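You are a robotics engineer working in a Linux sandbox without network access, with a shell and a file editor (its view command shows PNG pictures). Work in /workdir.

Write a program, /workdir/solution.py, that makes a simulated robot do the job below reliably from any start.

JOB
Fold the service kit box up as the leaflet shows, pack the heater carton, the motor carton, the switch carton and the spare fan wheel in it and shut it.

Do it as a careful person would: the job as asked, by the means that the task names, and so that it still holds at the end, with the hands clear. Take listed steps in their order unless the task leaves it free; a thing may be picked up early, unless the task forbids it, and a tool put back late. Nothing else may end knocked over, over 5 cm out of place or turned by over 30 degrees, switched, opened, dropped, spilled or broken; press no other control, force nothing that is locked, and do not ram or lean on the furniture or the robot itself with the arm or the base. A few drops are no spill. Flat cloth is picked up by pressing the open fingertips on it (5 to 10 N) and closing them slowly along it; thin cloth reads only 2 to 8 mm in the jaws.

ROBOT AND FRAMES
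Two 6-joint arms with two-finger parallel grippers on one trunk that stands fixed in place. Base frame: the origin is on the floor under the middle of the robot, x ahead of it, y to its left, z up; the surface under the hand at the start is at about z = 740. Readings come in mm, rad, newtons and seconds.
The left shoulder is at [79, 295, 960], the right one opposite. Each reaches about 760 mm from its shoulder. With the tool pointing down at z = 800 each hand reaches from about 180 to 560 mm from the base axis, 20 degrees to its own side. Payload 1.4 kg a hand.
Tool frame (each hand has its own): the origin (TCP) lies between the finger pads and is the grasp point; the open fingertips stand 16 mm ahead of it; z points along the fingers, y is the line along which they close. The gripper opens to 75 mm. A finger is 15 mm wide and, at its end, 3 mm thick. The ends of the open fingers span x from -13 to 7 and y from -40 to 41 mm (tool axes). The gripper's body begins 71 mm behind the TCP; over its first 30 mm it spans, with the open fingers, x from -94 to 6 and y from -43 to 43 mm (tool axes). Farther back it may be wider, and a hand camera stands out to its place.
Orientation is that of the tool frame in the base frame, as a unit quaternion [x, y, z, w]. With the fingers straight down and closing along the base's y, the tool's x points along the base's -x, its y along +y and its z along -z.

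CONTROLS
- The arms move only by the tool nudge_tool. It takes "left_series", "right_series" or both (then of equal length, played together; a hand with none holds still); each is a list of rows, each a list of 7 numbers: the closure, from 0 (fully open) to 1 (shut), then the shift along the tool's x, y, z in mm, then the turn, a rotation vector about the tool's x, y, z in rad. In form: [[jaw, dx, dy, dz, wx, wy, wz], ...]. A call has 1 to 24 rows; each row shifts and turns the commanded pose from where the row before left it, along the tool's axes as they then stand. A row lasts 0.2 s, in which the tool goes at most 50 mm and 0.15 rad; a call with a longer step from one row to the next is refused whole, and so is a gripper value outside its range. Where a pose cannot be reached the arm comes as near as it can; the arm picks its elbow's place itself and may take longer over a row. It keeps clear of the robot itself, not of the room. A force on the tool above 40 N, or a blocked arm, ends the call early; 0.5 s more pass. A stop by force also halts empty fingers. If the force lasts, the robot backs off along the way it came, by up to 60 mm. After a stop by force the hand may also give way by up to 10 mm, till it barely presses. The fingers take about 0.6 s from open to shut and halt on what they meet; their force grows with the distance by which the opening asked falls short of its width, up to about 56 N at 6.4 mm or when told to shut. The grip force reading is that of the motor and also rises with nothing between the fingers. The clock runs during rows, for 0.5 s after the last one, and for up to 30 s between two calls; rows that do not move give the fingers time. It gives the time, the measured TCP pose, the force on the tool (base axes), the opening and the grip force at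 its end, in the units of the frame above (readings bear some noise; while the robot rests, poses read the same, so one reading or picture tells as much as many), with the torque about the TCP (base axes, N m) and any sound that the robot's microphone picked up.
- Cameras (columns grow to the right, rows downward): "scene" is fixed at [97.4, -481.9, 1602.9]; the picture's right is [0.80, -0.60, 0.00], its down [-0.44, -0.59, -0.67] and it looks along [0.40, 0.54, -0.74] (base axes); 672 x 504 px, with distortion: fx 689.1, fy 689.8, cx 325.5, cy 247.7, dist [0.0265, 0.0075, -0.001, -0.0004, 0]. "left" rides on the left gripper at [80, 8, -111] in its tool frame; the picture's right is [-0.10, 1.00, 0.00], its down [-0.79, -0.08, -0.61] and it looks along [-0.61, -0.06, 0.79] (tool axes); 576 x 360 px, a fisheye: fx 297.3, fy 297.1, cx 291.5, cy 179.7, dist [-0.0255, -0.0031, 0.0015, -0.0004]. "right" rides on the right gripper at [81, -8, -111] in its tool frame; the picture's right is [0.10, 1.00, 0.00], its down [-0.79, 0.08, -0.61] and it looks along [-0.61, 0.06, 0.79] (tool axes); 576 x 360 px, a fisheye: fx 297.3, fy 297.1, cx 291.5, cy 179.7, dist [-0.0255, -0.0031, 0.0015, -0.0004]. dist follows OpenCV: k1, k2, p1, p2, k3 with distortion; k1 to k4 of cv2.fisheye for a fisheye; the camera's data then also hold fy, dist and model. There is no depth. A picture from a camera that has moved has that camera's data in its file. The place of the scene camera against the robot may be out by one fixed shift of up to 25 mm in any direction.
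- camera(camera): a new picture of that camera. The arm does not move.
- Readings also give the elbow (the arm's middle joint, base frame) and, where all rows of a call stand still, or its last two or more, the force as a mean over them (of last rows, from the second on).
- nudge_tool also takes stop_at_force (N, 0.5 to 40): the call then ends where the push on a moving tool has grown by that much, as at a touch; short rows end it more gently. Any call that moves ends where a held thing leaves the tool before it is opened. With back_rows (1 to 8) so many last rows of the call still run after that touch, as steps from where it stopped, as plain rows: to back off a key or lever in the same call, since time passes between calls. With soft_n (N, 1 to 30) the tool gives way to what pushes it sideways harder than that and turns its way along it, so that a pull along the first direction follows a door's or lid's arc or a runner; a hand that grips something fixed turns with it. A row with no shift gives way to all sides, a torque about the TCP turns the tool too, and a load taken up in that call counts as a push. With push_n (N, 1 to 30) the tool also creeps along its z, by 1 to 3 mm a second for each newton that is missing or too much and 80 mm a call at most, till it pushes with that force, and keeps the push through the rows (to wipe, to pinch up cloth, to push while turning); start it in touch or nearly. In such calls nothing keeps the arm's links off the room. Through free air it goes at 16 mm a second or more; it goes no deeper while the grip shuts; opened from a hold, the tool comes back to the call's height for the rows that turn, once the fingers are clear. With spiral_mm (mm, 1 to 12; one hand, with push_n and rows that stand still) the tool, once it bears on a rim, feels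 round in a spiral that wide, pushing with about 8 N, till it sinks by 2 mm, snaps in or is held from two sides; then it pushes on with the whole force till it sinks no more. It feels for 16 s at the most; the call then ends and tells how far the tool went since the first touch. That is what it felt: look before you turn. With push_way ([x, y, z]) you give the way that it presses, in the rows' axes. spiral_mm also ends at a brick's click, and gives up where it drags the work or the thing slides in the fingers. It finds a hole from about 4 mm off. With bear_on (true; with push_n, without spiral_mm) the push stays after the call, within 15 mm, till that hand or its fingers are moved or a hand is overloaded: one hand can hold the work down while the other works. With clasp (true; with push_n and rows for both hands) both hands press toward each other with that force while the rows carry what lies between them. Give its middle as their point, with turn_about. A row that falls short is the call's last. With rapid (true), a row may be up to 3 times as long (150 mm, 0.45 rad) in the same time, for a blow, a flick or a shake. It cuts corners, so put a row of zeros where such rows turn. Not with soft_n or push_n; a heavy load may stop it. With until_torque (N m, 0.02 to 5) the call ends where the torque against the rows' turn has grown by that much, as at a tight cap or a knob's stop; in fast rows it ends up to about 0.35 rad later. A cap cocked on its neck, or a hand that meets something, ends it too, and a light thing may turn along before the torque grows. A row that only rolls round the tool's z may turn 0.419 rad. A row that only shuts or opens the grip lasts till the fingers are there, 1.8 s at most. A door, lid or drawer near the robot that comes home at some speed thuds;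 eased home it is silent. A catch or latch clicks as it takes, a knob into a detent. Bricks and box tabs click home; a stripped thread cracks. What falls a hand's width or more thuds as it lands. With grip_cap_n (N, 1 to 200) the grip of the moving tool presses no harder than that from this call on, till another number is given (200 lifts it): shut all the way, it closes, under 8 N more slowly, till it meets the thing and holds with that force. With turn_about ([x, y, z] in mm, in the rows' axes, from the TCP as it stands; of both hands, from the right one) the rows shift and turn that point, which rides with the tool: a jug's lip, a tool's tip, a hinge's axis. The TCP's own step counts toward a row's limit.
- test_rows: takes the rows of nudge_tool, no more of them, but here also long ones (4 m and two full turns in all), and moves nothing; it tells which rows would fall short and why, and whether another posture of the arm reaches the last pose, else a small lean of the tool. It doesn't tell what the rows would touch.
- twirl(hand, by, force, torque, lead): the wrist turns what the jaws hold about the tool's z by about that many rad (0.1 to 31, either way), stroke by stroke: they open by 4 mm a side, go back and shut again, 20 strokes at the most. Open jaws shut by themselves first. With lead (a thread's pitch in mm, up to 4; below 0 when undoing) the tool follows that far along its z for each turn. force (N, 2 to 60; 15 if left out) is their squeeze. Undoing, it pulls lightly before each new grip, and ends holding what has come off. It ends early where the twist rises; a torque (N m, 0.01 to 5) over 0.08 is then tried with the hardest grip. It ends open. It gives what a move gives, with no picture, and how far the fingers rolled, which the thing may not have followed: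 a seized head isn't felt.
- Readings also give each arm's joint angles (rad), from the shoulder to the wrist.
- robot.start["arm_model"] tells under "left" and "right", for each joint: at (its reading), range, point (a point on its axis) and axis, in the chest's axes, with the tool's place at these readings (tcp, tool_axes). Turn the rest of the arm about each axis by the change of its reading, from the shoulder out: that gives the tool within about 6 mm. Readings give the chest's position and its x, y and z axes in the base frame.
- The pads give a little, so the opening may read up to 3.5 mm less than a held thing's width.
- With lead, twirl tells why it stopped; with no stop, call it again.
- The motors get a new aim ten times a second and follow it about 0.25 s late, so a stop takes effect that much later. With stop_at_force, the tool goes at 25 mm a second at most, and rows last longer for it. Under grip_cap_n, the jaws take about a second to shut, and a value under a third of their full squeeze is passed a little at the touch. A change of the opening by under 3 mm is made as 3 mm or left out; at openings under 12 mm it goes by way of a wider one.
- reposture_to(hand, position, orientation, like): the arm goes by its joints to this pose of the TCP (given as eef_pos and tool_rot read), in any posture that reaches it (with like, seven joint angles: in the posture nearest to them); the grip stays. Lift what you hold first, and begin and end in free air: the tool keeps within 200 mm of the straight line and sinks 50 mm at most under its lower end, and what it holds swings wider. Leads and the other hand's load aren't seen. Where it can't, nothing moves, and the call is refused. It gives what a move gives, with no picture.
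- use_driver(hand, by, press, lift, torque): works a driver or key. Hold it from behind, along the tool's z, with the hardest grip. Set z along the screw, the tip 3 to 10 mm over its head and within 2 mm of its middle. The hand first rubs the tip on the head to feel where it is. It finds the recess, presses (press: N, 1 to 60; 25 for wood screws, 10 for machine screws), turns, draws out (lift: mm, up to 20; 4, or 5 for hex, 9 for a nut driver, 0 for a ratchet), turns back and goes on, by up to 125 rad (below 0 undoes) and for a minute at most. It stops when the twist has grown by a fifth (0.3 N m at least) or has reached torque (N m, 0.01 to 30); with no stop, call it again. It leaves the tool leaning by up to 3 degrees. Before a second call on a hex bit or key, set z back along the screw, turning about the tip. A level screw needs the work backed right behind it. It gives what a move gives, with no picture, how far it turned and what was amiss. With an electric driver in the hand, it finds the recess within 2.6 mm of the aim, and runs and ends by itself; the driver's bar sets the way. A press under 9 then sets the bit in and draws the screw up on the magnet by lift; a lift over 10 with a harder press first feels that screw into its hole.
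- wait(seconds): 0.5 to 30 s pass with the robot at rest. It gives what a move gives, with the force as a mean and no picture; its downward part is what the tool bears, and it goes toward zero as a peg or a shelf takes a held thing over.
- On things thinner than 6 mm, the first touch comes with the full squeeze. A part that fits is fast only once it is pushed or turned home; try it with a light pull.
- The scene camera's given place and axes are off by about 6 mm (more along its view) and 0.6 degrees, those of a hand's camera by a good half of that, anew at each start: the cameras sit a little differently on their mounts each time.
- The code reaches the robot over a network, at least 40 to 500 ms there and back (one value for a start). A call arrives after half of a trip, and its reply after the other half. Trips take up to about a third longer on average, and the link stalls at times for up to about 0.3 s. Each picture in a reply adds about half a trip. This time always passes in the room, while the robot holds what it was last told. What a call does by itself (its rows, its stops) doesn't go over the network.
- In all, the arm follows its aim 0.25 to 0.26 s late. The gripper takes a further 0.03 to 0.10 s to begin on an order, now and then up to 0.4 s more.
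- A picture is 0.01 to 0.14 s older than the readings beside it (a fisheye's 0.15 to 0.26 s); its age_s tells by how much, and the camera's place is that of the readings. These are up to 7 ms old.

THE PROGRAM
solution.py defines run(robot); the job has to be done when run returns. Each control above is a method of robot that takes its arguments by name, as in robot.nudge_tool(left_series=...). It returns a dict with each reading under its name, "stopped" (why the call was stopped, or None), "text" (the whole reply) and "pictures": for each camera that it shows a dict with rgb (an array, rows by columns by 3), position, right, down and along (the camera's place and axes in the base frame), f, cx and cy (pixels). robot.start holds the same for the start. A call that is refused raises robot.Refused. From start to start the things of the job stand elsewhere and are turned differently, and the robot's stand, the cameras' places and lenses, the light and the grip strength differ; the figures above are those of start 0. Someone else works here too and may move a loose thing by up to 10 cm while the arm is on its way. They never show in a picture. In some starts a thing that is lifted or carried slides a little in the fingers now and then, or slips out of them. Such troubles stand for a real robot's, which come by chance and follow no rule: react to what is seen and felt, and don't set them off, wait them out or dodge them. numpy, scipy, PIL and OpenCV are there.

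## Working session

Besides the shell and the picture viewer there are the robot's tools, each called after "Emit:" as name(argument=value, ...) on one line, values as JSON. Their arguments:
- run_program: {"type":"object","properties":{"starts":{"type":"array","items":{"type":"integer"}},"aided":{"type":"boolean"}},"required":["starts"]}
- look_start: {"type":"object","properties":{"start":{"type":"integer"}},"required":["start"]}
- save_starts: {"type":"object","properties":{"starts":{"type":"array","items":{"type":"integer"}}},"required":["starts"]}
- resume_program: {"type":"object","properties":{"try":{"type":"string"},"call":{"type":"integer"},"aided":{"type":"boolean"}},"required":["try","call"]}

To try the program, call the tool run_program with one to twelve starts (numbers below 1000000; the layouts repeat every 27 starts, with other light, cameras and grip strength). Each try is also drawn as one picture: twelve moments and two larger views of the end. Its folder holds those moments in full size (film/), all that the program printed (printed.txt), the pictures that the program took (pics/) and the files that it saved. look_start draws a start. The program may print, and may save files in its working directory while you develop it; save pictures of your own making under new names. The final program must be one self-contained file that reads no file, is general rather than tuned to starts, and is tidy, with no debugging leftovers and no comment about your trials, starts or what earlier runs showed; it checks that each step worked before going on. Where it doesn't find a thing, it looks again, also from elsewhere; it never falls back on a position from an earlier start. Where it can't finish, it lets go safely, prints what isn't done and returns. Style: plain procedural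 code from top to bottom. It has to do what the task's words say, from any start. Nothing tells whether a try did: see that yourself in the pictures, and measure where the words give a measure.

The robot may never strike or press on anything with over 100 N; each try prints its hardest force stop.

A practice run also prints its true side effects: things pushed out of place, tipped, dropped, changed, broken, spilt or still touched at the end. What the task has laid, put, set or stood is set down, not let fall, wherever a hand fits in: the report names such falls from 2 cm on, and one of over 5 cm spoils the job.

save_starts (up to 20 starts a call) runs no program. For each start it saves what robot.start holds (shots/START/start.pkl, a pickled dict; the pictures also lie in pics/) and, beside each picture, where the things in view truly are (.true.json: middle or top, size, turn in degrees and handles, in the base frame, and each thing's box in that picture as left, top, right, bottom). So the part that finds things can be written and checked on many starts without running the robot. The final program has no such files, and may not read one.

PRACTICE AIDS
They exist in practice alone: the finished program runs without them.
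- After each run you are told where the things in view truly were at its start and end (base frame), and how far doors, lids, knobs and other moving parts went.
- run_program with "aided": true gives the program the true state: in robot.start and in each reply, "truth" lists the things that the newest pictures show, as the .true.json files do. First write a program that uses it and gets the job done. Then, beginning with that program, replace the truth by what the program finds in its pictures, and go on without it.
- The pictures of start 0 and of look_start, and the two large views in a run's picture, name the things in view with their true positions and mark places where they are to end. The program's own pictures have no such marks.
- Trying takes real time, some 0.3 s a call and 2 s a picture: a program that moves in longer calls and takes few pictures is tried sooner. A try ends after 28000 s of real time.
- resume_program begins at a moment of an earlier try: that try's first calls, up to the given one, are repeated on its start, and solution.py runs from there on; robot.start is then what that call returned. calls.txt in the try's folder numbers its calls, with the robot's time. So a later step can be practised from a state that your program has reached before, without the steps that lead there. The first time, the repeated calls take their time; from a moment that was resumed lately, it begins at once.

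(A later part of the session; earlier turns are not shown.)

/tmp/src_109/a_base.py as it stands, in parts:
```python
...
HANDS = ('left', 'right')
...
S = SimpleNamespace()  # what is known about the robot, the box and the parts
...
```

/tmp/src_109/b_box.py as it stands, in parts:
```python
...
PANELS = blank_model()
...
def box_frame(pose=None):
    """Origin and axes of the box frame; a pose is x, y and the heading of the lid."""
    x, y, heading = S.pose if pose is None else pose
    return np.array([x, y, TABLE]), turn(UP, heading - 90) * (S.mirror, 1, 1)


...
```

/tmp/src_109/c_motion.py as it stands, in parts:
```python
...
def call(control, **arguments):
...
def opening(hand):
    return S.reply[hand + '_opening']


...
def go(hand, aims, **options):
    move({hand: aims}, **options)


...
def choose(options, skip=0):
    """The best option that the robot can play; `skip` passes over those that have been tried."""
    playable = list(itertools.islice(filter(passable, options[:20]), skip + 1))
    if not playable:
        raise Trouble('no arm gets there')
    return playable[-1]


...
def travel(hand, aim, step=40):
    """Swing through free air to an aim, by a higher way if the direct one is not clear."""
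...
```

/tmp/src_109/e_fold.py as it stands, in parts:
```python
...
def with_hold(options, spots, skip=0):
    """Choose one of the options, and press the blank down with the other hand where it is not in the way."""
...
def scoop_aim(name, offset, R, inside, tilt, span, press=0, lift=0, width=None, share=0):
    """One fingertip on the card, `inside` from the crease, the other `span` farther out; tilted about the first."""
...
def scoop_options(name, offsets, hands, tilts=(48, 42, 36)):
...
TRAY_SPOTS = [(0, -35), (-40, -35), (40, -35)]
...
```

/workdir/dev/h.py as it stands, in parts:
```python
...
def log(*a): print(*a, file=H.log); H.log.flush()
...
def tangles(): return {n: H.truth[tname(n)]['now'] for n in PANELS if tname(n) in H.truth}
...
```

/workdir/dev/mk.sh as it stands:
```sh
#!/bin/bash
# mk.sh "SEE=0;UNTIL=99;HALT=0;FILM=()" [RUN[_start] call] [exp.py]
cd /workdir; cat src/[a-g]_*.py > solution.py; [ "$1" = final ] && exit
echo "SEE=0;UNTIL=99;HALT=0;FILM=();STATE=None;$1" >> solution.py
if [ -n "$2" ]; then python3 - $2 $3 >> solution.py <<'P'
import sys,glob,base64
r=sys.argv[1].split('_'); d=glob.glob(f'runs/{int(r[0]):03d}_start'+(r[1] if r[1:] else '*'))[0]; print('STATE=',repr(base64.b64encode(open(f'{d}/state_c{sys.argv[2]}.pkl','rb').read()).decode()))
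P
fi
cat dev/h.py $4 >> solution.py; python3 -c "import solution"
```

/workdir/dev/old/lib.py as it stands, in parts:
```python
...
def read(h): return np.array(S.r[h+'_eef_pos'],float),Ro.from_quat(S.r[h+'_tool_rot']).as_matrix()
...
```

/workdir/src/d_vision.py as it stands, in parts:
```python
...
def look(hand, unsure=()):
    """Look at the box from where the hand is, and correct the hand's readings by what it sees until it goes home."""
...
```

View /workdir/v/s.png

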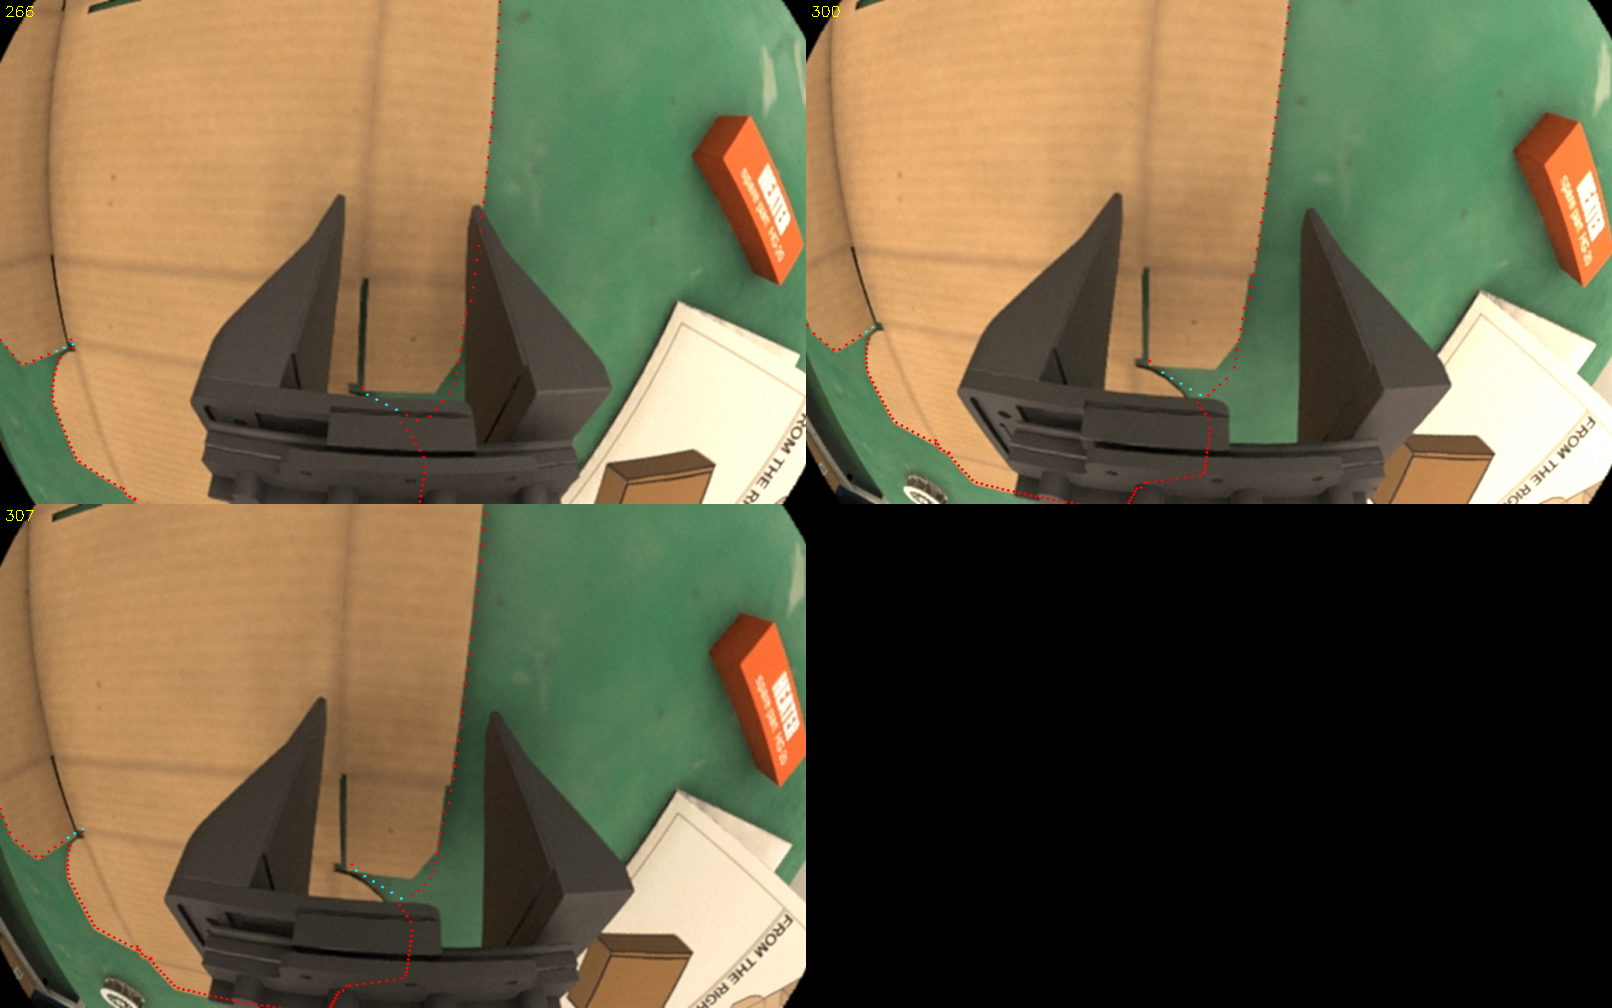

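```bash
cd /workdir && cat > dev/t_ratchet.py <<'P'
import re,glob,sys
rows=[]
for d in sorted(glob.glob('/workdir/runs/*')):
    n=int(d.split('/')[-1][:3])
    if n<int(sys.argv[1]): continue
    try: L=open(d+'/log.txt').read().split('\n')
    except: continue
    cur={}; name=None; buf=[]; tilt=None
    for l in L:
        m=re.match(r'=== fold the (.*) try',l)
        if m: w=m[1]; name=''.join(x[0] for x in w.split()).upper() if ' ' in w else w; buf=[]
        m=re.match(r'   OPT raise_\S+ (\w+) (\S+) (\d+) z(\S+)',l)
        if m: tilt=m[3]; score=m[2]; z=m[4]
        if l.startswith('#') and '|' in l:
            for k,v in re.findall(r'(\w+)=(-?\d+)',l.split('|')[1]): cur[k]=int(v)
            if re.match(r'#\d+ ratchet',l):
                m=re.search(r'[lr]:(\S+) e(\S+) F(\S+) o(\d+) g(\d+)',l); buf.append((l.split()[0],m[2],int(m[3].split(',')[2]),int(m[4]),int(m[5]),cur.get(name,0)))
        m=re.search(r'SEE#\d+ look:\d+<ratchet \S+ (.*)',l)
        if m:
            b=[x for x in buf if x[2]>6]
            if len(b)>=3:
                v=re.search(name+r'=(-?\d+)',m[1])
                print(d.split('/')[-1][:3]+'_'+d.split('start')[1],b[-1][0],name,'t'+tilt,z,'from',b[0][5],'e',b[-2][1],f'o{b[-2][3]} g{b[-2][4]} {b[-2][5]} ->',f'o{b[-1][3]} g{b[-1][4]} max {b[-1][5]} rest {cur.get(name,0)} seen',v and v[1])
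            buf=[]
P
python3 dev/t_ratchet.py 97 | sort -k3,3 -s | awk '{k=$3 $7 $10 $11 $14 $15 $17; if(!(k in s)) print; s[k]=1}' | cut -c1-120 | head -130
```

```text
097_0 #140 FS t48 5,21,-98 from 0 e 2,0,-4 o47 g6 0 -> o44 g10 max 50 rest 22 seen 22
097_0 #145 FS t48 5,21,-98 from 22 e 0,0,-4 o50 g10 22 -> o39 g13 max 75 rest 37 seen 41
097_0 #150 FS t48 5,21,-98 from 37 e 9,-2,-4 o26 g4 58 -> o14 g17 max 116 rest 64 seen 65
097_25 #76 FS t48 5,-31,-95 from 0 e -3,6,-5 o47 g6 0 -> o44 g8 max 50 rest 22 seen 26
097_25 #82 FS t48 5,-31,-95 from 22 e -1,6,-5 o47 g10 22 -> o40 g10 max 74 rest 37 seen 39
097_25 #88 FS t48 5,-31,-95 from 37 e 5,7,-5 o30 g4 55 -> o5 g18 max 124 rest 68 seen 70
097_7 #75 FS t48 5,41,-91 from 0 e 0,-3,-6 o47 g7 0 -> o41 g0 max 2 rest 2 seen -1
097_7 #80 FS t48 5,41,-91 from 2 e 0,-4,-7 o47 g6 4 -> o44 g14 max 52 rest 24 seen 38
097_7 #86 FS t48 5,41,-91 from 24 e 4,-4,-7 o42 g12 27 -> o38 g10 max 80 rest 41 seen 41
097_7 #91 FS t48 5,41,-91 from 41 e 8,-4,-7 o31 g4 57 -> o4 g11 max 129 rest 70 seen 70
101_0 #159 FS t48 5,21,-98 from 0 e 0,0,-3 o47 g6 0 -> o44 g11 max 50 rest 22 seen 24
101_0 #165 FS t48 5,21,-98 from 22 e 0,-1,-3 o51 g10 22 -> o40 g9 max 74 rest 37 seen 38
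101_0 #171 FS t48 5,21,-98 from 37 e 11,-1,-3 o21 g3 66 -> o10 g18 max 123 rest 67 seen 68
101_25 #98 FS t48 5,-31,-95 from 0 e -2,5,-4 o47 g10 0 -> o44 g9 max 50 rest 22 seen 28
101_25 #105 FS t48 5,-31,-95 from 22 e -1,6,-4 o46 g10 22 -> o41 g10 max 73 rest 36 seen 40
101_25 #112 FS t48 5,-31,-95 from 36 e 1,7,-5 o31 g4 50 -> o12 g18 max 114 rest 62 seen 64
101_8 #158 FS t48 5,0,-100 from 0 e 1,-1,-1 o48 g8 0 -> o44 g13 max 50 rest 16 seen 25
101_8 #164 FS t48 5,0,-100 from 16 e 0,-2,-1 o50 g10 16 -> o43 g9 max 67 rest 32 seen 35
101_8 #170 FS t48 5,0,-100 from 32 e 5,-2,-1 o36 g5 46 -> o6 g18 max 126 rest 67 seen 70
102_25 #98 FS t48 5,-31,-95 from 0 e -2,6,-5 o47 g8 0 -> o41 g0 max 3 rest 6 seen 24
102_25 #105 FS t48 5,-31,-95 from 6 e -2,6,-5 o50 g10 6 -> o45 g11 max 55 rest 25 seen 30
102_25 #112 FS t48 5,-31,-95 from 25 e -2,7,-5 o45 g10 25 -> o40 g9 max 76 rest 38 seen 39
102_25 #119 FS t48 5,-31,-95 from 38 e 5,7,-6 o29 g3 56 -> o5 g16 max 124 rest 68 seen 69
102_8 #449 FS t48 5,0,-100 from 0 e 1,-1,-5 o47 g8 0 -> o42 g0 max 16 rest 16 seen 25
102_8 #455 FS t48 5,0,-100 from 16 e 2,0,-5 o50 g10 16 -> o44 g11 max 66 rest 31 seen 36
102_8 #461 FS t48 5,0,-100 from 31 e 11,-1,-5 o25 g4 59 -> o15 g19 max 116 rest 63 seen 66
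104_25 #98 FS t48 5,-31,-95 from 0 e -5,6,-5 o47 g7 0 -> o44 g9 max 49 rest 20 seen 27
104_25 #105 FS t48 5,-31,-95 from 20 e -3,5,-5 o45 g10 20 -> o41 g9 max 72 rest 36 seen 39
104_25 #112 FS t48 5,-31,-95 from 36 e 6,7,-5 o27 g3 56 -> o8 g18 max 119 rest 65 seen 66
104_8 #131 FS t48 5,0,-100 from 0 e 1,-2,-5 o47 g9 0 -> o44 g6 max 50 rest 23 seen 30
104_8 #137 FS t48 5,0,-100 from 23 e 1,-2,-5 o46 g10 23 -> o39 g10 max 76 rest 38 seen 40
104_8 #143 FS t48 5,0,-100 from 38 e 10,-1,-4 o31 g3 55 -> o16 g17 max 114 rest 62 seen 63
109_12 #185 FS t48 5,21,-98 from 0 e 1,-2,-6 o48 g10 0 -> o45 g8 max 50 rest 22 seen 24
109_12 #191 FS t48 5,21,-98 from 22 e -2,-2,-4 o43 g13 22 -> o40 g10 max 76 rest 38 seen 42
109_12 #198 FS t48 5,21,-98 from 38 e 5,-1,-4 o13 g20 116 -> o5 g13 max 130 rest 70 seen 72
109_14 #263 FS t48 5,21,-98 from 0 e 0,0,-5 o47 g8 0 -> o42 g0 max 9 rest 9 seen 7
109_14 #269 FS t48 5,21,-98 from 9 e 1,-1,-5 o46 g5 9 -> o44 g13 max 60 rest 29 seen 27
109_14 #277 FS t48 5,21,-98 from 29 e 5,1,-7 o14 g18 115 -> o6 g13 max 129 rest 69 seen 71
109_2 #255 FS t48 5,-41,-91 from 0 e 2,6,-9 o47 g8 0 -> o42 g0 max 0 rest 0 seen 37
109_2 #263 FS t48 5,-41,-91 from 0 e 3,5,-10 o54 g9 0 -> o0 g0 max 0 rest 0 seen 40
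109_2 #270 FS t48 5,-41,-91 from 0 e -1,4,-8 o33 g3 0 -> o0 g24 max 0 rest 0 seen 45
109_2 #296 FS t48 5,-21,-98 from 0 e 1,6,-8 o47 g8 0 -> o41 g0 max 0 rest 0 seen 37
109_2 #304 FS t48 5,-21,-98 from 0 e 2,4,-9 o53 g9 0 -> o13 g0 max 7 rest 7 seen 39
109_2 #311 FS t48 5,-21,-98 from 7 e 0,5,-8 o47 g13 7 -> o44 g11 max 57 rest 27 seen 44
109_2 #319 FS t48 5,-21,-98 from 27 e 8,5,-9 o27 g6 53 -> o14 g18 max 115 rest 65 seen 70
097_7 #537 FW t48 5,0,-100 from 0 e 2,-2,-5 o39 g11 2 -> o36 g13 max 50 rest 22 seen 5
097_7 #544 FW t48 5,0,-100 from 22 e 5,2,-5 o0 g36 73 -> o0 g36 max 73 rest 40 seen 41
097_7 #550 FW t48 5,0,-100 from 40 e 9,-3,-4 o2 g28 131 -> o3 g17 max 134 rest 75 seen 77
101_0 #604 FW t48 5,-10,-99 from 0 e 1,5,-9 o39 g10 0 -> o36 g9 max 50 rest 22 seen 19
101_0 #610 FW t48 5,-10,-99 from 22 e 0,1,-8 o36 g10 26 -> o32 g10 max 78 rest 38 seen 37
101_0 #616 FW t48 5,-10,-99 from 38 e 10,1,-8 o27 g4 57 -> o10 g19 max 119 rest 66 seen 65
104_25 #691 FW t48 5,10,-99 from 0 e 1,-3,-5 o39 g8 0 -> o36 g8 max 50 rest 22 seen 21
104_25 #697 FW t48 5,10,-99 from 22 e 1,-2,-5 o43 g9 24 -> o33 g10 max 77 rest 37 seen 37
104_25 #703 FW t48 5,10,-99 from 37 e 11,-2,-5 o21 g4 65 -> o10 g18 max 120 rest 65 seen 65
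107_8 #744 FW t48 5,0,-100 from 0 e 3,-2,-5 o40 g13 0 -> o36 g6 max 51 rest 23 seen 22
107_8 #750 FW t48 5,0,-100 from 23 e 3,-1,-4 o43 g10 23 -> o33 g12 max 76 rest 39 seen 38
107_8 #756 FW t48 5,0,-100 from 39 e 11,0,-5 o25 g3 60 -> o4 g19 max 131 rest 70 seen 69
109_12 #649 FW t48 5,-10,-99 from 0 e 0,-1,-6 o38 g9 0 -> o33 g0 max 10 rest 10 seen 9
109_12 #655 FW t48 5,-10,-99 from 10 e 1,0,-6 o38 g9 12 -> o35 g11 max 62 rest 30 seen 30
109_12 #661 FW t48 5,-10,-99 from 30 e 7,0,-5 o31 g4 51 -> o13 g19 max 115 rest 63 seen 63
109_14 #837 FW t48 5,-10,-99 from 0 e 1,3,-7 o39 g9 0 -> o33 g0 max 0 rest 3 seen 0
109_14 #843 FW t48 5,-10,-99 from 3 e 2,3,-6 o39 g7 6 -> o36 g12 max 50 rest 22 seen 23
109_14 #849 FW t48 5,-10,-99 from 22 e 0,2,-6 o36 g10 22 -> o34 g10 max 74 rest 36 seen 36
109_14 #855 FW t48 5,-10,-99 from 36 e 9,4,-7 o27 g3 54 -> o11 g18 max 117 rest 64 seen 65
109_2 #885 FW t48 5,-21,-98 from 0 e 2,1,-6 o39 g8 0 -> o33 g0 max 0 rest 0 seen 0
109_2 #891 FW t48 5,-21,-98 from 0 e 2,0,-5 o38 g7 0 -> o33 g0 max 0 rest 0 seen 0
109_2 #897 FW t48 5,-21,-98 from 0 e 1,0,-6 o38 g8 0 -> o33 g0 max 0 rest 0 seen 0
109_2 #903 FW t48 5,-21,-98 from 0 e 1,0,-6 o39 g9 0 -> o34 g0 max 0 rest 0 seen 0
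109_2 #909 FW t48 5,-21,-98 from 0 e 2,1,-6 o38 g9 0 -> o33 g0 max 3 rest 5 seen 0
109_2 #915 FW t48 5,-21,-98 from 5 e 2,1,-7 o38 g8 5 -> o36 g9 max 56 rest 25 seen 24
109_2 #921 FW t48 5,-21,-98 from 25 e 1,1,-6 o35 g12 28 -> o32 g11 max 82 rest 41 seen 39
109_2 #927 FW t48 5,-21,-98 from 41 e 13,2,-6 o17 g2 68 -> o5 g13 max 129 rest 70 seen 70
097_0 #70 NS t36 -5,21,-98 from 0 e 4,-4,-4 o47 g9 0 -> o44 g10 max 38 rest 14 seen -0
097_0 #75 NS t36 -5,21,-98 from 14 e 5,-3,-4 o47 g8 14 -> o44 g9 max 53 rest 24 seen 30
097_0 #80 NS t36 -5,21,-98 from 24 e 7,-2,-4 o43 g15 24 -> o41 g13 max 64 rest 30 seen 36
097_0 #85 NS t36 -5,21,-98 from 30 e 6,-3,-4 o41 g9 32 -> o37 g9 max 72 rest 35 seen 42
097_0 #90 NS t36 -5,21,-98 from 35 e 2,-3,-5 o33 g4 46 -> o9 g29 max 108 rest 57 seen 62
097_25 #192 NS t36 -5,0,-100 from 0 e 6,-1,-1 o47 g8 0 -> o44 g9 max 40 rest 14 seen 4
097_25 #197 NS t36 -5,0,-100 from 14 e 5,0,-2 o47 g11 14 -> o44 g11 max 54 rest 24 seen 4
097_25 #202 NS t36 -5,0,-100 from 24 e 0,0,-2 o47 g7 24 -> o42 g0 max 65 rest 31 seen 5
097_25 #207 NS t36 -5,0,-100 from 31 e -1,1,-2 o47 g7 31 -> o43 g0 max 69 rest 34 seen 2
097_25 #212 NS t36 -5,0,-100 from 34 e -3,0,-2 o47 g8 34 -> o43 g0 max 71 rest 36 seen 37
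097_25 #217 NS t36 -5,0,-100 from 36 e 4,1,-2 o46 g9 36 -> o3 g9 max 120 rest 62 seen 64
097_7 #141 NS t42 -5,0,-100 from 0 e -1,2,-2 o47 g9 0 -> o45 g10 max 44 rest 18 seen 5
097_7 #146 NS t42 -5,0,-100 from 18 e -2,0,-2 o47 g8 18 -> o42 g10 max 66 rest 32 seen -0
097_7 #151 NS t42 -5,0,-100 from 32 e -5,0,-2 o46 g2 32 -> o43 g0 max 78 rest 38 seen -4
097_7 #156 NS t42 -5,0,-100 from 38 e -5,0,-2 o45 g2 38 -> o42 g0 max 82 rest 42 seen -3
097_7 #161 NS t42 -5,0,-100 from 42 e -4,1,-2 o46 g2 42 -> o43 g0 max 83 rest 44 seen 39
097_7 #166 NS t42 -5,0,-100 from 44 e -5,-1,-2 o29 g3 58 -> o8 g18 max 117 rest 64 seen 59
097_7 #171 NS t42 -5,0,-100 from 64 e -4,0,-2 o16 g2 73 -> o4 g16 max 124 rest 69 seen 69
101_0 #73 NS t36 -5,21,-98 from 0 e 5,-4,-4 o48 g10 0 -> o44 g10 max 38 rest 13 seen 26
101_0 #79 NS t36 -5,21,-98 from 13 e 6,-4,-4 o49 g9 13 -> o44 g10 max 52 rest 23 seen 34
101_0 #85 NS t36 -5,21,-98 from 23 e 6,-2,-4 o44 g15 23 -> o42 g11 max 62 rest 29 seen 39
101_0 #91 NS t36 -5,21,-98 from 29 e 5,-4,-4 o40 g14 29 -> o37 g11 max 71 rest 35 seen 44
101_0 #97 NS t36 -5,21,-98 from 35 e -1,-5,-4 o29 g3 50 -> o10 g18 max 110 rest 58 seen 64
101_25 #174 NS t42 -5,10,-99 from 0 e 4,-3,-1 o47 g11 0 -> o44 g10 max 46 rest 18 seen 18
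101_25 #180 NS t42 -5,10,-99 from 18 e 4,-4,-1 o51 g11 18 -> o43 g12 max 65 rest 31 seen 33
101_25 #186 NS t42 -5,10,-99 from 31 e 4,-2,-1 o46 g9 31 -> o36 g9 max 79 rest 39 seen 42
101_25 #192 NS t42 -5,10,-99 from 39 e -3,-1,-1 o33 g3 52 -> o3 g23 max 123 rest 65 seen 66
101_8 #289 NS t42 -5,0,-100 from 0 e 4,-1,-2 o49 g15 0 -> o44 g5 max 45 rest 18 seen 45
101_8 #295 NS t42 -5,0,-100 from 18 e 5,0,-3 o50 g12 18 -> o44 g14 max 59 rest 28 seen 50
101_8 #301 NS t42 -5,0,-100 from 28 e 3,0,-2 o42 g14 25 -> o40 g9 max 69 rest 33 seen 52
101_8 #307 NS t42 -5,0,-100 from 31 e -2,1,-2 o30 g5 48 -> o11 g17 max 111 rest 60 seen 72
102_25 #215 NS t36 -5,0,-100 from 0 e 5,-2,-1 o47 g8 0 -> o44 g6 max 39 rest 14 seen 15
102_25 #221 NS t36 -5,0,-100 from 14 e 2,0,-2 o57 g13 14 -> o44 g10 max 47 rest 20 seen 17
102_25 #227 NS t36 -5,0,-100 from 20 e 3,0,-1 o59 g14 20 -> o44 g9 max 53 rest 24 seen 19
102_25 #233 NS t36 -5,0,-100 from 24 e 1,1,-1 o49 g10 24 -> o41 g9 max 64 rest 30 seen 31
102_25 #239 NS t36 -5,0,-100 from 30 e 1,-1,-1 o46 g9 30 -> o37 g11 max 72 rest 36 seen 34
102_25 #245 NS t36 -5,0,-100 from 36 e -2,1,-2 o38 g4 47 -> o3 g15 max 120 rest 62 seen 63
104_25 #207 NS t42 -5,21,-98 from 0 e 2,-3,-1 o47 g8 0 -> o44 g10 max 44 rest 18 seen 26
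104_25 #213 NS t42 -5,21,-98 from 18 e 3,-5,-1 o48 g9 18 -> o43 g13 max 63 rest 31 seen 35
104_25 #219 NS t42 -5,21,-98 from 31 e 2,-5,-1 o42 g9 33 -> o15 g16 max 109 rest 58 seen 60
104_8 #261 NS t36 -5,0,-100 from 0 e 7,0,0 o47 g9 0 -> o44 g10 max 39 rest 16 seen 14
104_8 #267 NS t36 -5,0,-100 from 16 e 3,0,-1 o58 g14 16 -> o45 g14 max 45 rest 19 seen 20
104_8 #273 NS t36 -5,0,-100 from 19 e 3,0,-1 o62 g11 19 -> o45 g11 max 48 rest 22 seen 27
104_8 #279 NS t36 -5,0,-100 from 22 e 3,0,-1 o49 g9 22 -> o42 g9 max 61 rest 29 seen 29
104_8 #285 NS t36 -5,0,-100 from 29 e 2,-2,-1 o43 g8 32 -> o13 g14 max 105 rest 56 seen 59
104_8 #291 NS t36 -5,0,-100 from 56 e -4,0,-1 o20 g2 65 -> o8 g18 max 112 rest 60 seen 64
109_12 #74 NS t48 -5,-41,-91 from 0 e 3,7,-7 o47 g7 0 -> o44 g13 max 48 rest 21 seen 21
109_12 #81 NS t48 -5,-41,-91 from 21 e 5,7,-7 o44 g14 21 -> o39 g10 max 73 rest 36 seen 37
109_12 #88 NS t48 -5,-41,-91 from 36 e -8,7,-7 o12 g3 74 -> o12 g18 max 114 rest 64 seen 68
109_14 #97 NS t36 -5,31,-95 from 0 e 4,-3,-3 o48 g10 0 -> o42 g0 max 0 rest 0 seen 39
109_14 #103 NS t36 -5,31,-95 from 0 e 7,-3,-3 o48 g10 0 -> o0 g25 max 2 rest 2 seen 0
109_14 #150 NS t36 -5,41,-91 from 4 e 5,-7,-4 o47 g7 4 -> o45 g11 max 41 rest 16 seen 0
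109_14 #156 NS t36 -5,41,-91 from 16 e 4,-5,-3 o47 g5 16 -> o44 g6 max 55 rest 24 seen 38
109_14 #162 NS t36 -5,41,-91 from 24 e 7,-6,-4 o44 g9 24 -> o41 g12 max 63 rest 30 seen 42
109_14 #168 NS t36 -5,41,-91 from 30 e 3,-5,-4 o36 g6 41 -> o5 g16 max 115 rest 62 seen 63
109_2 #123 NS t36 -5,-31,-95 from 0 e 6,4,-4 o47 g8 0 -> o42 g0 max 0 rest 0 seen 0
109_2 #129 NS t36 -5,-31,-95 from 0 e 6,4,-5 o47 g9 0 -> o42 g0 max 0 rest 0 seen 15
109_2 #135 NS t36 -5,-31,-95 from 0 e 5,6,-5 o52 g10 0 -> o21 g0 max 3 rest 3 seen 12
```

```bash
cd /workdir && python3 dev/t_ratchet.py 97 | grep -E " (flap|inner|NW) " | sort -k3,3 -s | awk '{k=$3 $7 $10 $11 $14 $15 $17; if(!(k in s)) print $1,$3,$4,$5,$6,$7,$10,$11,$13,$14,$15,$16,$17,$18,$19,$20,$21; s[k]=1}' | cut -c1-120 | head -90
```

```text
097_7 NW t42 -5,-21,-98 from 0 o39 g10 -> o36 g10 max 44 rest 19 seen 2
097_7 NW t42 -5,-21,-98 from 19 o39 g8 -> o35 g6 max 66 rest 32 seen 32
097_7 NW t42 -5,-21,-98 from 32 o34 g3 -> o6 g18 max 118 rest 65 seen 65
101_0 NW t42 -5,-21,-98 from 18 o38 g6 -> o35 g9 max 65 rest 31 seen 32
101_0 NW t42 -5,-21,-98 from 31 o36 g12 -> o29 g11 max 80 rest 39 seen 39
101_0 NW t42 -5,-21,-98 from 39 o26 g6 -> o9 g17 max 114 rest 62 seen 63
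104_25 NW t36 -5,-21,-98 from 0 o39 g12 -> o36 g11 max 38 rest 14 seen 9
104_25 NW t36 -5,-21,-98 from 14 o39 g11 -> o36 g17 max 54 rest 24 seen 24
104_25 NW t36 -5,-21,-98 from 24 o41 g10 -> o34 g12 max 63 rest 31 seen 31
104_25 NW t36 -5,-21,-98 from 31 o36 g12 -> o30 g11 max 74 rest 36 seen 36
104_25 NW t36 -5,-21,-98 from 36 o32 g4 -> o2 g27 max 120 rest 63 seen 63
107_8 NW t36 -5,-21,-98 from 0 o39 g11 -> o36 g10 max 38 rest 13 seen 12
107_8 NW t36 -5,-21,-98 from 13 o42 g12 -> o36 g10 max 52 rest 23 seen 23
107_8 NW t36 -5,-21,-98 from 23 o38 g10 -> o34 g12 max 64 rest 30 seen 30
107_8 NW t36 -5,-21,-98 from 30 o34 g7 -> o16 g17 max 98 rest 52 seen 51
107_8 NW t36 -5,-21,-98 from 52 o17 g3 -> o9 g17 max 110 rest 59 seen 59
109_12 NW t36 -5,-21,-98 from 0 o39 g12 -> o37 g14 max 38 rest 14 seen 5
109_12 NW t36 -5,-21,-98 from 14 o38 g7 -> o36 g12 max 53 rest 24 seen 11
109_12 NW t36 -5,-21,-98 from 24 o35 g9 -> o33 g12 max 66 rest 32 seen 27
109_12 NW t36 -5,-21,-98 from 32 o32 g4 -> o4 g18 max 117 rest 62 seen 62
109_14 NW t36 -5,-31,-95 from 0 o39 g9 -> o33 g0 max 0 rest 0 seen 0
109_14 NW t36 -5,-31,-95 from 0 o38 g9 -> o34 g0 max 0 rest 0 seen 0
109_14 NW t36 -5,-31,-95 from 0 o39 g8 -> o34 g0 max 0 rest 0 seen 0
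109_14 NW t36 -5,-31,-95 from 0 o38 g10 -> o33 g0 max 0 rest 0 seen 0
109_14 NW t36 -5,-31,-95 from 0 o39 g9 -> o34 g0 max 0 rest 0 seen 0
109_14 NW t36 -5,-31,-95 from 0 o39 g10 -> o34 g0 max 0 rest 0 seen 0
109_14 NW t36 -5,-21,-98 from 2 o38 g9 -> o36 g11 max 38 rest 15 seen 13
109_14 NW t36 -5,-21,-98 from 15 o39 g8 -> o36 g11 max 54 rest 24 seen 23
109_14 NW t36 -5,-21,-98 from 24 o36 g13 -> o34 g14 max 64 rest 32 seen 31
109_14 NW t36 -5,-21,-98 from 32 o33 g6 -> o3 g24 max 118 rest 62 seen 61
109_2 NW t36 -5,-31,-95 from 0 o39 g11 -> o34 g0 max 0 rest 0 seen 0
109_2 NW t36 -5,-31,-95 from 0 o38 g10 -> o34 g0 max 0 rest 0 seen 0
109_2 NW t36 -5,-31,-95 from 0 o39 g10 -> o33 g0 max 0 rest 0 seen 0
109_2 NW t36 -5,-31,-95 from 0 o39 g11 -> o33 g0 max 0 rest 0 seen 0
109_2 NW t36 -5,-21,-98 from 0 o39 g10 -> o36 g10 max 39 rest 16 seen 15
109_2 NW t36 -5,-21,-98 from 16 o39 g8 -> o36 g10 max 55 rest 25 seen 24
109_2 NW t36 -5,-21,-98 from 25 o37 g6 -> o33 g9 max 67 rest 32 seen 32
109_2 NW t36 -5,-21,-98 from 32 o32 g4 -> o3 g18 max 117 rest 61 seen 62
097_7 flap t42 -10,-5,-99 from 0 o39 g10 -> o36 g20 max 43 rest 19 seen 20
097_7 flap t42 -10,-5,-99 from 19 o39 g9 -> o35 g10 max 64 rest 32 seen 33
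097_7 flap t42 -10,-5,-99 from 32 o35 g6 -> o18 g17 max 98 rest 54 seen 55
097_7 flap t42 -10,-5,-99 from 54 o17 g3 -> o8 g16 max 115 rest 64 seen 65
101_0 flap t48 -10,-5,-99 from 0 o36 g16 -> o0 g43 max 22 rest 22 seen 24
101_0 flap t48 -10,-5,-99 from 22 o37 g10 -> o34 g9 max 73 rest 36 seen 38
101_0 flap t48 -10,-5,-99 from 36 o28 g4 -> o8 g18 max 121 rest 66 seen 69
104_25 flap t36 0,-5,-100 from 0 o40 g12 -> o36 g13 max 38 rest 15 seen 15
104_25 flap t36 0,-5,-100 from 15 o44 g10 -> o36 g12 max 54 rest 24 seen 25
104_25 flap t36 0,-5,-100 from 24 o40 g13 -> o34 g10 max 64 rest 30 seen 33
104_25 flap t36 0,-5,-100 from 30 o35 g7 -> o30 g12 max 73 rest 36 seen 38
104_25 flap t36 0,-5,-100 from 36 o27 g4 -> o4 g19 max 116 rest 61 seen 63
107_8 flap t36 0,-5,-100 from 0 o39 g11 -> o37 g14 max 38 rest 15 seen 15
107_8 flap t36 0,-5,-100 from 15 o44 g13 -> o36 g12 max 54 rest 25 seen 25
107_8 flap t36 0,-5,-100 from 25 o41 g9 -> o34 g11 max 65 rest 31 seen 31
107_8 flap t36 0,-5,-100 from 31 o38 g8 -> o3 g11 max 120 rest 62 seen 63
109_12 flap t36 0,-5,-100 from 0 o39 g12 -> o37 g17 max 39 rest 16 seen 15
109_12 flap t36 0,-5,-100 from 16 o38 g11 -> o36 g10 max 55 rest 25 seen 25
109_12 flap t36 0,-5,-100 from 25 o35 g14 -> o33 g12 max 66 rest 32 seen 33
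109_12 flap t36 0,-5,-100 from 32 o26 g5 -> o4 g20 max 115 rest 61 seen 63
109_14 flap t36 0,-5,-100 from 13 o40 g7 -> o37 g9 max 51 rest 22 seen 23
109_14 flap t36 0,-5,-100 from 22 o36 g9 -> o34 g13 max 62 rest 30 seen 32
109_14 flap t36 0,-5,-100 from 30 o26 g5 -> o11 g19 max 104 rest 56 seen 58
109_2 flap t36 0,-5,-100 from 0 o37 g5 -> o37 g11 max 38 rest 16 seen 14
109_2 flap t36 0,-5,-100 from 16 o42 g11 -> o36 g11 max 54 rest 25 seen 25
109_2 flap t36 0,-5,-100 from 25 o40 g8 -> o33 g9 max 66 rest 32 seen 31
109_2 flap t36 0,-5,-100 from 32 o32 g4 -> o3 g17 max 119 rest 62 seen 63
097_0 inner t42 -10,5,-99 from 0 o43 g8 -> o42 g20 max 42 rest 15 seen 16
097_0 inner t42 -10,5,-99 from 15 o48 g16 -> o42 g16 max 56 rest 26 seen 27
097_25 inner t42 -10,5,-99 from 0 o44 g12 -> o42 g14 max 42 rest 15 seen 40
097_25 inner t42 -10,5,-99 from 15 o50 g11 -> o42 g11 max 56 rest 27 seen 29
097_7 inner t42 -10,5,-99 from 0 o44 g10 -> o42 g14 max 41 rest 15 seen 14
097_7 inner t42 -10,5,-99 from 15 o48 g13 -> o42 g12 max 57 rest 26 seen 32
101_0 inner t42 -10,5,-99 from 0 o43 g8 -> o42 g15 max 41 rest 17 seen 17
101_0 inner t42 -10,5,-99 from 17 o46 g9 -> o42 g13 max 59 rest 28 seen 28
101_25 inner t42 -10,5,-99 from 0 o44 g12 -> o42 g15 max 42 rest 15 seen 13
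101_25 inner t42 -10,5,-99 from 15 o49 g15 -> o41 g15 max 56 rest 26 seen 27
101_8 inner t42 -10,5,-99 from 0 o44 g9 -> o42 g13 max 39 rest 14 seen 12
101_8 inner t42 -10,5,-99 from 13 o43 g11 -> o43 g10 max 44 rest 18 seen 36
101_8 inner t42 -10,5,-99 from 18 o43 g11 -> o42 g9 max 59 rest 27 seen 36
101_8 inner t42 -21,5,-98 from 23 o43 g14 -> o42 g10 max 59 rest 28 seen 34
102_25 inner t42 -10,5,-99 from 0 o43 g10 -> o42 g14 max 41 rest 16 seen 17
102_25 inner t42 -10,5,-99 from 16 o48 g13 -> o42 g13 max 56 rest 27 seen 29
102_8 inner t42 -10,5,-99 from 0 o43 g7 -> o42 g13 max 40 rest 16 seen 17
102_8 inner t42 -10,5,-99 from 16 o45 g10 -> o42 g12 max 58 rest 27 seen 34
104_25 inner t42 -10,5,-99 from 0 o44 g11 -> o41 g14 max 42 rest 15 seen 17
104_25 inner t42 -10,5,-99 from 15 o47 g10 -> o42 g13 max 57 rest 27 seen 29
104_8 inner t42 -10,5,-99 from 0 o44 g10 -> o42 g14 max 40 rest 15 seen 9
104_8 inner t42 -10,5,-99 from 15 o44 g10 -> o41 g10 max 58 rest 26 seen 28
104_8 inner t42 -10,5,-99 from 26 o43 g2 -> o37 g11 max 70 rest 34 seen 30
109_12 inner t42 -21,5,-98 from 0 o43 g8 -> o41 g13 max 40 rest 16 seen 16
109_12 inner t42 -21,5,-98 from 16 o44 g9 -> o42 g12 max 58 rest 27 seen 27
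```

```bash
cd /workdir && grep -E "^(===|#####)" runs/109_start2/log.txt | cut -c1-70 | head -40 | tr '\n' ';'; cat > /tmp/x1.py <<'P'
def experiment():
    name=NAME
    opts=scoop_options(name,(0,-35,35) if 'side' in name else (0,14),HANDS if 'side' in name else [S.lid_hand])
    option=choose(opts) if 'side' in name else with_hold(opts,TRAY_SPOTS)
    hand,(shape,tilt)=option.hand,option.shape; length=PANELS[name].length
    def aim(*p,**m): return scoop_aim(*shape,*p,**m)
    travel(hand,option.aims[0]); look(hand)
    go(hand,[aim(10,0,length+17,lift=20)],step=15)
    for rep in range(REPS):
      for t0,share,short,short2,pull,press in VARS:
        span=length
        def pulled(a,f): return a._replace(force=a.force-f*(box_frame()[1]@PANELS[name].out))
        go(hand,[aim(8,t0,span+17,lift=8),aim(8,t0,span+17),aim(8,t0,span+17,press,share=share)],step=5)
        go(hand,[aim(8-2*k,t0,length+8-2*k,press,width=length+9-(9+short)*k/4,share=share) for k in range(5)],step=2,grip_cap_n=200)
        o1,g1=opening(hand),S.reply[hand+'_finger_force']
        go(hand,[pulled(aim(0,a,span,p,width=length-short2),pull) for a,p in ((6,20),(14,19))],step=4,spin=.045)
        o2,g2=opening(hand),S.reply[hand+'_finger_force']
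        r=call('camera',camera=hand); ang=tangles()[name]
        log('RES',(t0,share,short,short2,pull,press),f'o{o1:.1f} g{g1:.0f} -> o{o2:.1f} g{g2:.0f} angle {ang:.0f}')
        go(hand,[aim(0,2,span,8,width=length-short2),aim(0,0,span,2,width=span+4),aim(5,0,length+17,lift=6),aim(8,0,length+17,lift=14)],step=8,spin=.07)
        S.angles[name]=0; look(hand)
P
cat > /tmp/v1.py <<'P'
REPS=1
VARS=[(-3,.35,3,6,0,20),(-6,.35,3,6,0,20),(-3,.6,3,6,0,20),(-3,.35,3,3.2,0,20),(-3,.35,1,1,0,20),(-3,.35,3,6,5,20),(-6,.5,3,3.2,4,20),(-3,.35,3,6,0,20)]
P
(echo "NAME='near side'"; cat /tmp/v1.py /tmp/x1.py) > /tmp/x.py; ls runs/109_start2/state_c{9,10,11,12}?.pkl 2>/dev/null
```

```text
##### step 0 find the blank and the parts (call 0) t=0;=== measure the blank try 0 (call 0, step 0);##### step 1 clear the table round the blank (call 66) t=96;=== move the motor carton out of the way try 0 (call 66, step 1);=== move the switch carton out of the way try 0 (call 90, step 1);##### step 2 raise the first side (call 115) t=175;=== fold the near side try 0 (call 115, step 2);=== bring the box in front of the robot try 0 (call 170, step 2);=== measure the blank at the working place try 0 (call 187, step 2);##### step 3 fold the sides (call 221) t=392;=== fold the inner try 0 (call 221, step 3);=== fold the far side try 0 (call 246, step 3);=== fold the far side try 1 (call 286, step 3);=== fold the near side try 0 (call 331, step 3);=== fold the far side try 0 (call 357, step 3);##### step 4 fold the ears (call 383) t=757;=== fold the near back ear try 0 (call 383, step 4);=== fold the far back ear try 0 (call 410, step 4);=== fold the near front ear try 0 (call 437, step 4);=== fold the far front ear try 0 (call 464, step 4);=== fold the near side try 0 (call 491, step 4);=== fold the far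 side try 0 (call 513, step 4);##### step 5 fold the front wall (call 535) t=1045;=== lock the front wall try 0 (call 535, step 5);=== fold the near back ear try 0 (call 588, step 5);=== fold the far back ear try 0 (call 613, step 5);##### step 6 fold the back wall (call 638) t=1250;=== bring the box in front of the robot try 0 (call 638, step 6);=== fold the back wall try 0 (call 655, step 6);=== lay the lid flat try 0 (call 672, step 6);##### step 7 fold the wings and the flap (call 695) t=1355;=== fold the near wing try 0 (call 695, step 7);=== fold the near wing try 1 (call 763, step 7);=== bring the box in front of the robot try 0 (call 763, step 7);=== fold the near wing try 0 (call 831, step 7);=== bring the box in front of the robot try 0 (call 857, step 7);=== fold the far wing try 0 (call 874, step 7);=== fold the far wing try 0 (call 942, step 7);=== fold the flap try 0 (call 968, step 7);##### step 8 pack the parts (call 1012) t=2053;runs/109_start2/state_c115.pkl
runs/109_start2/state_c90.pkl
```

```bash
cd /workdir && dev/mk.sh "SEE=2" 109_2 115 /tmp/x.py
```

```text
(no output)
```

Emit:
resume_program(try="109_start2", call=115, aided=true)

```text
start 2: the program ran to its end; ended at 303 s after 61 calls; force stops 0; side effects: none; picture: runs/110_start2/film.png
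truly, at the start (base frame, mm): service kit box middle [456.0, -67.0, 741.0], turned -170.0 degrees; heater carton middle [696.0, 70.0, 753.0], turned -30.0 degrees; service kit box inside top [456.0, -69.0, 743.0], turned -170.0 degrees; motor carton middle [268.0, 73.0, 753.0], turned 128.0 degrees; switch carton middle [260.0, -146.0, 751.0], turned -55.0 degrees; spare fan wheel middle [301.0, -318.0, 748.0], turned -27.0 degrees; service kit box right lid wing middle [388.0, -266.0, 741.0], turned to 0.0 degrees (shut 90.0, open 0.0); service kit box right back ear middle [362.0, -177.0, 741.0], turned to 0.0 degrees (shut 90.0, open 0.0); service kit box right front ear middle [330.0, 8.0, 741.0], turned to -0.0 degrees (shut 90.0, open 0.0); service kit box right side middle [346.0, -86.0, 741.0], turned to -0.0 degrees (shut 90.0, open 0.0); service kit box lid middle [486.0, -247.0, 741.0], turned to -0.0 degrees (shut 90.0, open 0.0); service kit box inner wall middle [431.0, 80.0, 741.0], turned to 0.0 degrees (shut 90.0, open 0.0); service kit box back wall middle [471.0, -159.0, 741.0], turned to -0.0 degrees (shut 90.0, open 0.0); service kit box wall top middle [435.0, 53.0, 741.0], turned to -0.0 degrees (shut 90.0, open 0.0); service kit box front wall middle [440.0, 26.0, 741.0], turned to -0.0 degrees (shut 90.0, open 0.0); service kit box lid flap middle [500.0, -329.0, 741.0], turned to 0.0 degrees (shut 90.0, open 0.0)
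truly, at the end (base frame, mm): service kit box middle [452.0, -55.0, 742.0], turned -170.0 degrees; heater carton middle [696.0, 70.0, 753.0], turned -30.0 degrees; service kit box inside top [452.0, -56.0, 743.0], turned -170.0 degrees; motor carton middle [435.0, 300.0, 753.0], turned -179.0 degrees; switch carton middle [382.0, -447.0, 751.0], turned 0.0 degrees; spare fan wheel middle [301.0, -318.0, 748.0], turned -27.0 degrees; service kit box right side middle [342.0, -74.0, 742.0], turned to 0.1 degrees (shut 90.0, open 0.0); service kit box right back ear middle [359.0, -166.0, 742.0], turned to 0.2 degrees (shut 90.0, open 0.0); service kit box right front ear middle [326.0, 19.0, 742.0], turned to 0.1 degrees (shut 90.0, open 0.0); service kit box back wall middle [469.0, -147.0, 742.0], turned to 0.0 degrees (shut 90.0, open 0.0); service kit box front wall middle [435.0, 38.0, 742.0], turned to 0.1 degrees (shut 90.0, open 0.0); service kit box wall top middle [430.0, 65.0, 742.0], turned to -0.0 degrees (shut 90.0, open 0.0); service kit box right lid wing middle [386.0, -255.0, 742.0], turned to 0.1 degrees (shut 90.0, open 0.0); service kit box inner wall middle [425.0, 92.0, 742.0], turned to -0.0 degrees (shut 90.0, open 0.0); service kit box lid middle [484.0, -234.0, 741.0], turned to -0.0 degrees (shut 90.0, open 0.0); service kit box left side middle [561.0, -35.0, 742.0], turned to 0.1 degrees (shut 90.0, open 0.0)
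truly, parts that move: service kit box right lid wing turns from 90 (shut) to 0 (open) degrees: 0 at the start, 0 to 0.1 on the way, 0.1 at the end; service kit box right back ear turns from 90 (shut) to 0 (open) degrees: 0 at the start, 0 to 0.2 on the way, 0.2 at the end; service kit box right front ear turns from 90 (shut) to 0 (open) degrees: -0 at the start, -0 to 0.1 on the way, 0.1 at the end; service kit box right side turns from 90 (shut) to 0 (open) degrees: -0 at the start, -0 to 14.8 on the way, 0.1 at the end; service kit box lid turns from 90 (shut) to 0 (open) degrees: -0 at the start, -0 to -0 on the way, -0 at the end; service kit box inner wall turns from 90 (shut) to 0 (open) degrees: 0 at the start, 0 to 0 on the way, -0 at the end; service kit box back wall turns from 90 (shut) to 0 (open) degrees: -0 at the start, -0 to -0 on the way, 0 at the end; service kit box wall top turns from 90 (shut) to 0 (open) degrees: -0 at the start, -0 to -0 on the way, -0 at the end
```

```bash
cd /workdir && grep -E "RES|OPT|FAILED|Error|STOP" $(ls -d runs/* | tail -1)/log.txt | cut -c1-150
```

```text
   OPT experiment:2173 right 0.05 36 z-5,-31,-95 x2,-95,31 40
RES (-3, 0.35, 3, 6, 0, 20) o47.6 g8 -> o42.0 g0 angle 0
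RES (-6, 0.35, 3, 6, 0, 20) o45.8 g0 -> o42.7 g0 angle -0
RES (-3, 0.6, 3, 6, 0, 20) o46.9 g10 -> o42.3 g0 angle 0
RES (-3, 0.35, 3, 3.2, 0, 20) o46.5 g8 -> o44.8 g0 angle 0
RES (-3, 0.35, 1, 1, 0, 20) o48.6 g8 -> o46.9 g0 angle 0
RES (-3, 0.35, 3, 6, 5, 20) o46.9 g9 -> o44.4 g10 angle 15
RES (-6, 0.5, 3, 3.2, 4, 20) o45.8 g2 -> o44.4 g0 angle -0
RES (-3, 0.35, 3, 6, 0, 20) o47.6 g9 -> o42.3 g0 angle 0
```

```bash
cd /workdir && cat > /tmp/v1.py <<'P'
REPS=2
VARS=[(-3,.35,3,6,2.5,20),(-3,.35,3,6,5,20),(-3,.35,3,6,8,20),(-2,.35,1.5,6,5,20),(-3,.35,1.5,4,5,20),(-3,.35,3,9,2.5,20)]
P
(echo "NAME='near side'"; cat /tmp/v1.py /tmp/x1.py) > /tmp/x.py; dev/mk.sh "SEE=2" 109_2 115 /tmp/x.py
```

```text
(no output)
```

Emit:
resume_program(try="109_start2", call=115, aided=true)

```text
start 2: the program ran to its end; ended at 369 s after 84 calls; force stops 1, the hardest at 43 N; side effects: svc box is still touched; svc box right side is still touched; picture: runs/111_start2/film.png
truly, at the start (base frame, mm): service kit box middle [456.0, -67.0, 741.0], turned -170.0 degrees; heater carton middle [696.0, 70.0, 753.0], turned -30.0 degrees; service kit box inside top [456.0, -69.0, 743.0], turned -170.0 degrees; motor carton middle [268.0, 73.0, 753.0], turned 128.0 degrees; switch carton middle [260.0, -146.0, 751.0], turned -55.0 degrees; spare fan wheel middle [301.0, -318.0, 748.0], turned -27.0 degrees; service kit box right lid wing middle [388.0, -266.0, 741.0], turned to 0.0 degrees (shut 90.0, open 0.0); service kit box right back ear middle [362.0, -177.0, 741.0], turned to 0.0 degrees (shut 90.0, open 0.0); service kit box right front ear middle [330.0, 8.0, 741.0], turned to -0.0 degrees (shut 90.0, open 0.0); service kit box right side middle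 [346.0, -86.0, 741.0], turned to -0.0 degrees (shut 90.0, open 0.0); service kit box lid middle [486.0, -247.0, 741.0], turned to -0.0 degrees (shut 90.0, open 0.0); service kit box inner wall middle [431.0, 80.0, 741.0], turned to 0.0 degrees (shut 90.0, open 0.0); service kit box back wall middle [471.0, -159.0, 741.0], turned to -0.0 degrees (shut 90.0, open 0.0); service kit box wall top middle [435.0, 53.0, 741.0], turned to -0.0 degrees (shut 90.0, open 0.0); service kit box front wall middle [440.0, 26.0, 741.0], turned to -0.0 degrees (shut 90.0, open 0.0); service kit box lid flap middle [500.0, -329.0, 741.0], turned to 0.0 degrees (shut 90.0, open 0.0)
truly, at the end (base frame, mm): service kit box middle [505.0, -68.0, 741.0], turned -180.0 degrees; heater carton middle [696.0, 70.0, 753.0], turned -30.0 degrees; service kit box inside top [505.0, -70.0, 743.0], turned -180.0 degrees; motor carton middle [435.0, 300.0, 753.0], turned -179.0 degrees; switch carton middle [382.0, -447.0, 751.0], turned 0.0 degrees; spare fan wheel middle [301.0, -318.0, 748.0], turned -27.0 degrees; service kit box right side middle [394.0, -69.0, 743.0], turned to 2.7 degrees (shut 90.0, open 0.0); service kit box right back ear middle [395.0, -162.0, 743.0], turned to 0.3 degrees (shut 90.0, open 0.0); service kit box right front ear middle [394.0, 26.0, 743.0], turned to 0.1 degrees (shut 90.0, open 0.0); service kit box back wall middle [505.0, -162.0, 741.0], turned to 0.0 degrees (shut 90.0, open 0.0); service kit box front wall middle [505.0, 25.0, 742.0], turned to 0.0 degrees (shut 90.0, open 0.0); service kit box wall top middle [505.0, 53.0, 742.0], turned to -0.0 degrees (shut 90.0, open 0.0); service kit box right lid wing middle [405.0, -254.0, 742.0], turned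 to 0.1 degrees (shut 90.0, open 0.0); service kit box inner wall middle [505.0, 81.0, 742.0], turned to -0.0 degrees (shut 90.0, open 0.0); service kit box lid middle [506.0, -251.0, 741.0], turned to -0.0 degrees (shut 90.0, open 0.0); service kit box left side middle [616.0, -68.0, 742.0], turned to 0.0 degrees (shut 90.0, open 0.0)
truly, parts that move: service kit box right lid wing turns from 90 (shut) to 0 (open) degrees: 0 at the start, 0 to 0.1 on the way, 0.1 at the end; service kit box right back ear turns from 90 (shut) to 0 (open) degrees: 0 at the start, 0 to 0.4 on the way, 0.3 at the end; service kit box right front ear turns from 90 (shut) to 0 (open) degrees: -0 at the start, -0 to 0.1 on the way, 0.1 at the end; service kit box right side turns from 90 (shut) to 0 (open) degrees: -0 at the start, -0 to 16.6 on the way, 2.7 at the end; service kit box lid turns from 90 (shut) to 0 (open) degrees: -0 at the start, -0.1 to -0 on the way, -0 at the end; service kit box inner wall turns from 90 (shut) to 0 (open) degrees: 0 at the start, 0 to 0 on the way, -0 at the end; service kit box back wall turns from 90 (shut) to 0 (open) degrees: -0 at the start, -0 to 0.1 on the way, 0 at the end; service kit box wall top turns from 90 (shut) to 0 (open) degrees: -0 at the start, -0 to -0 on the way, -0 at the end
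```

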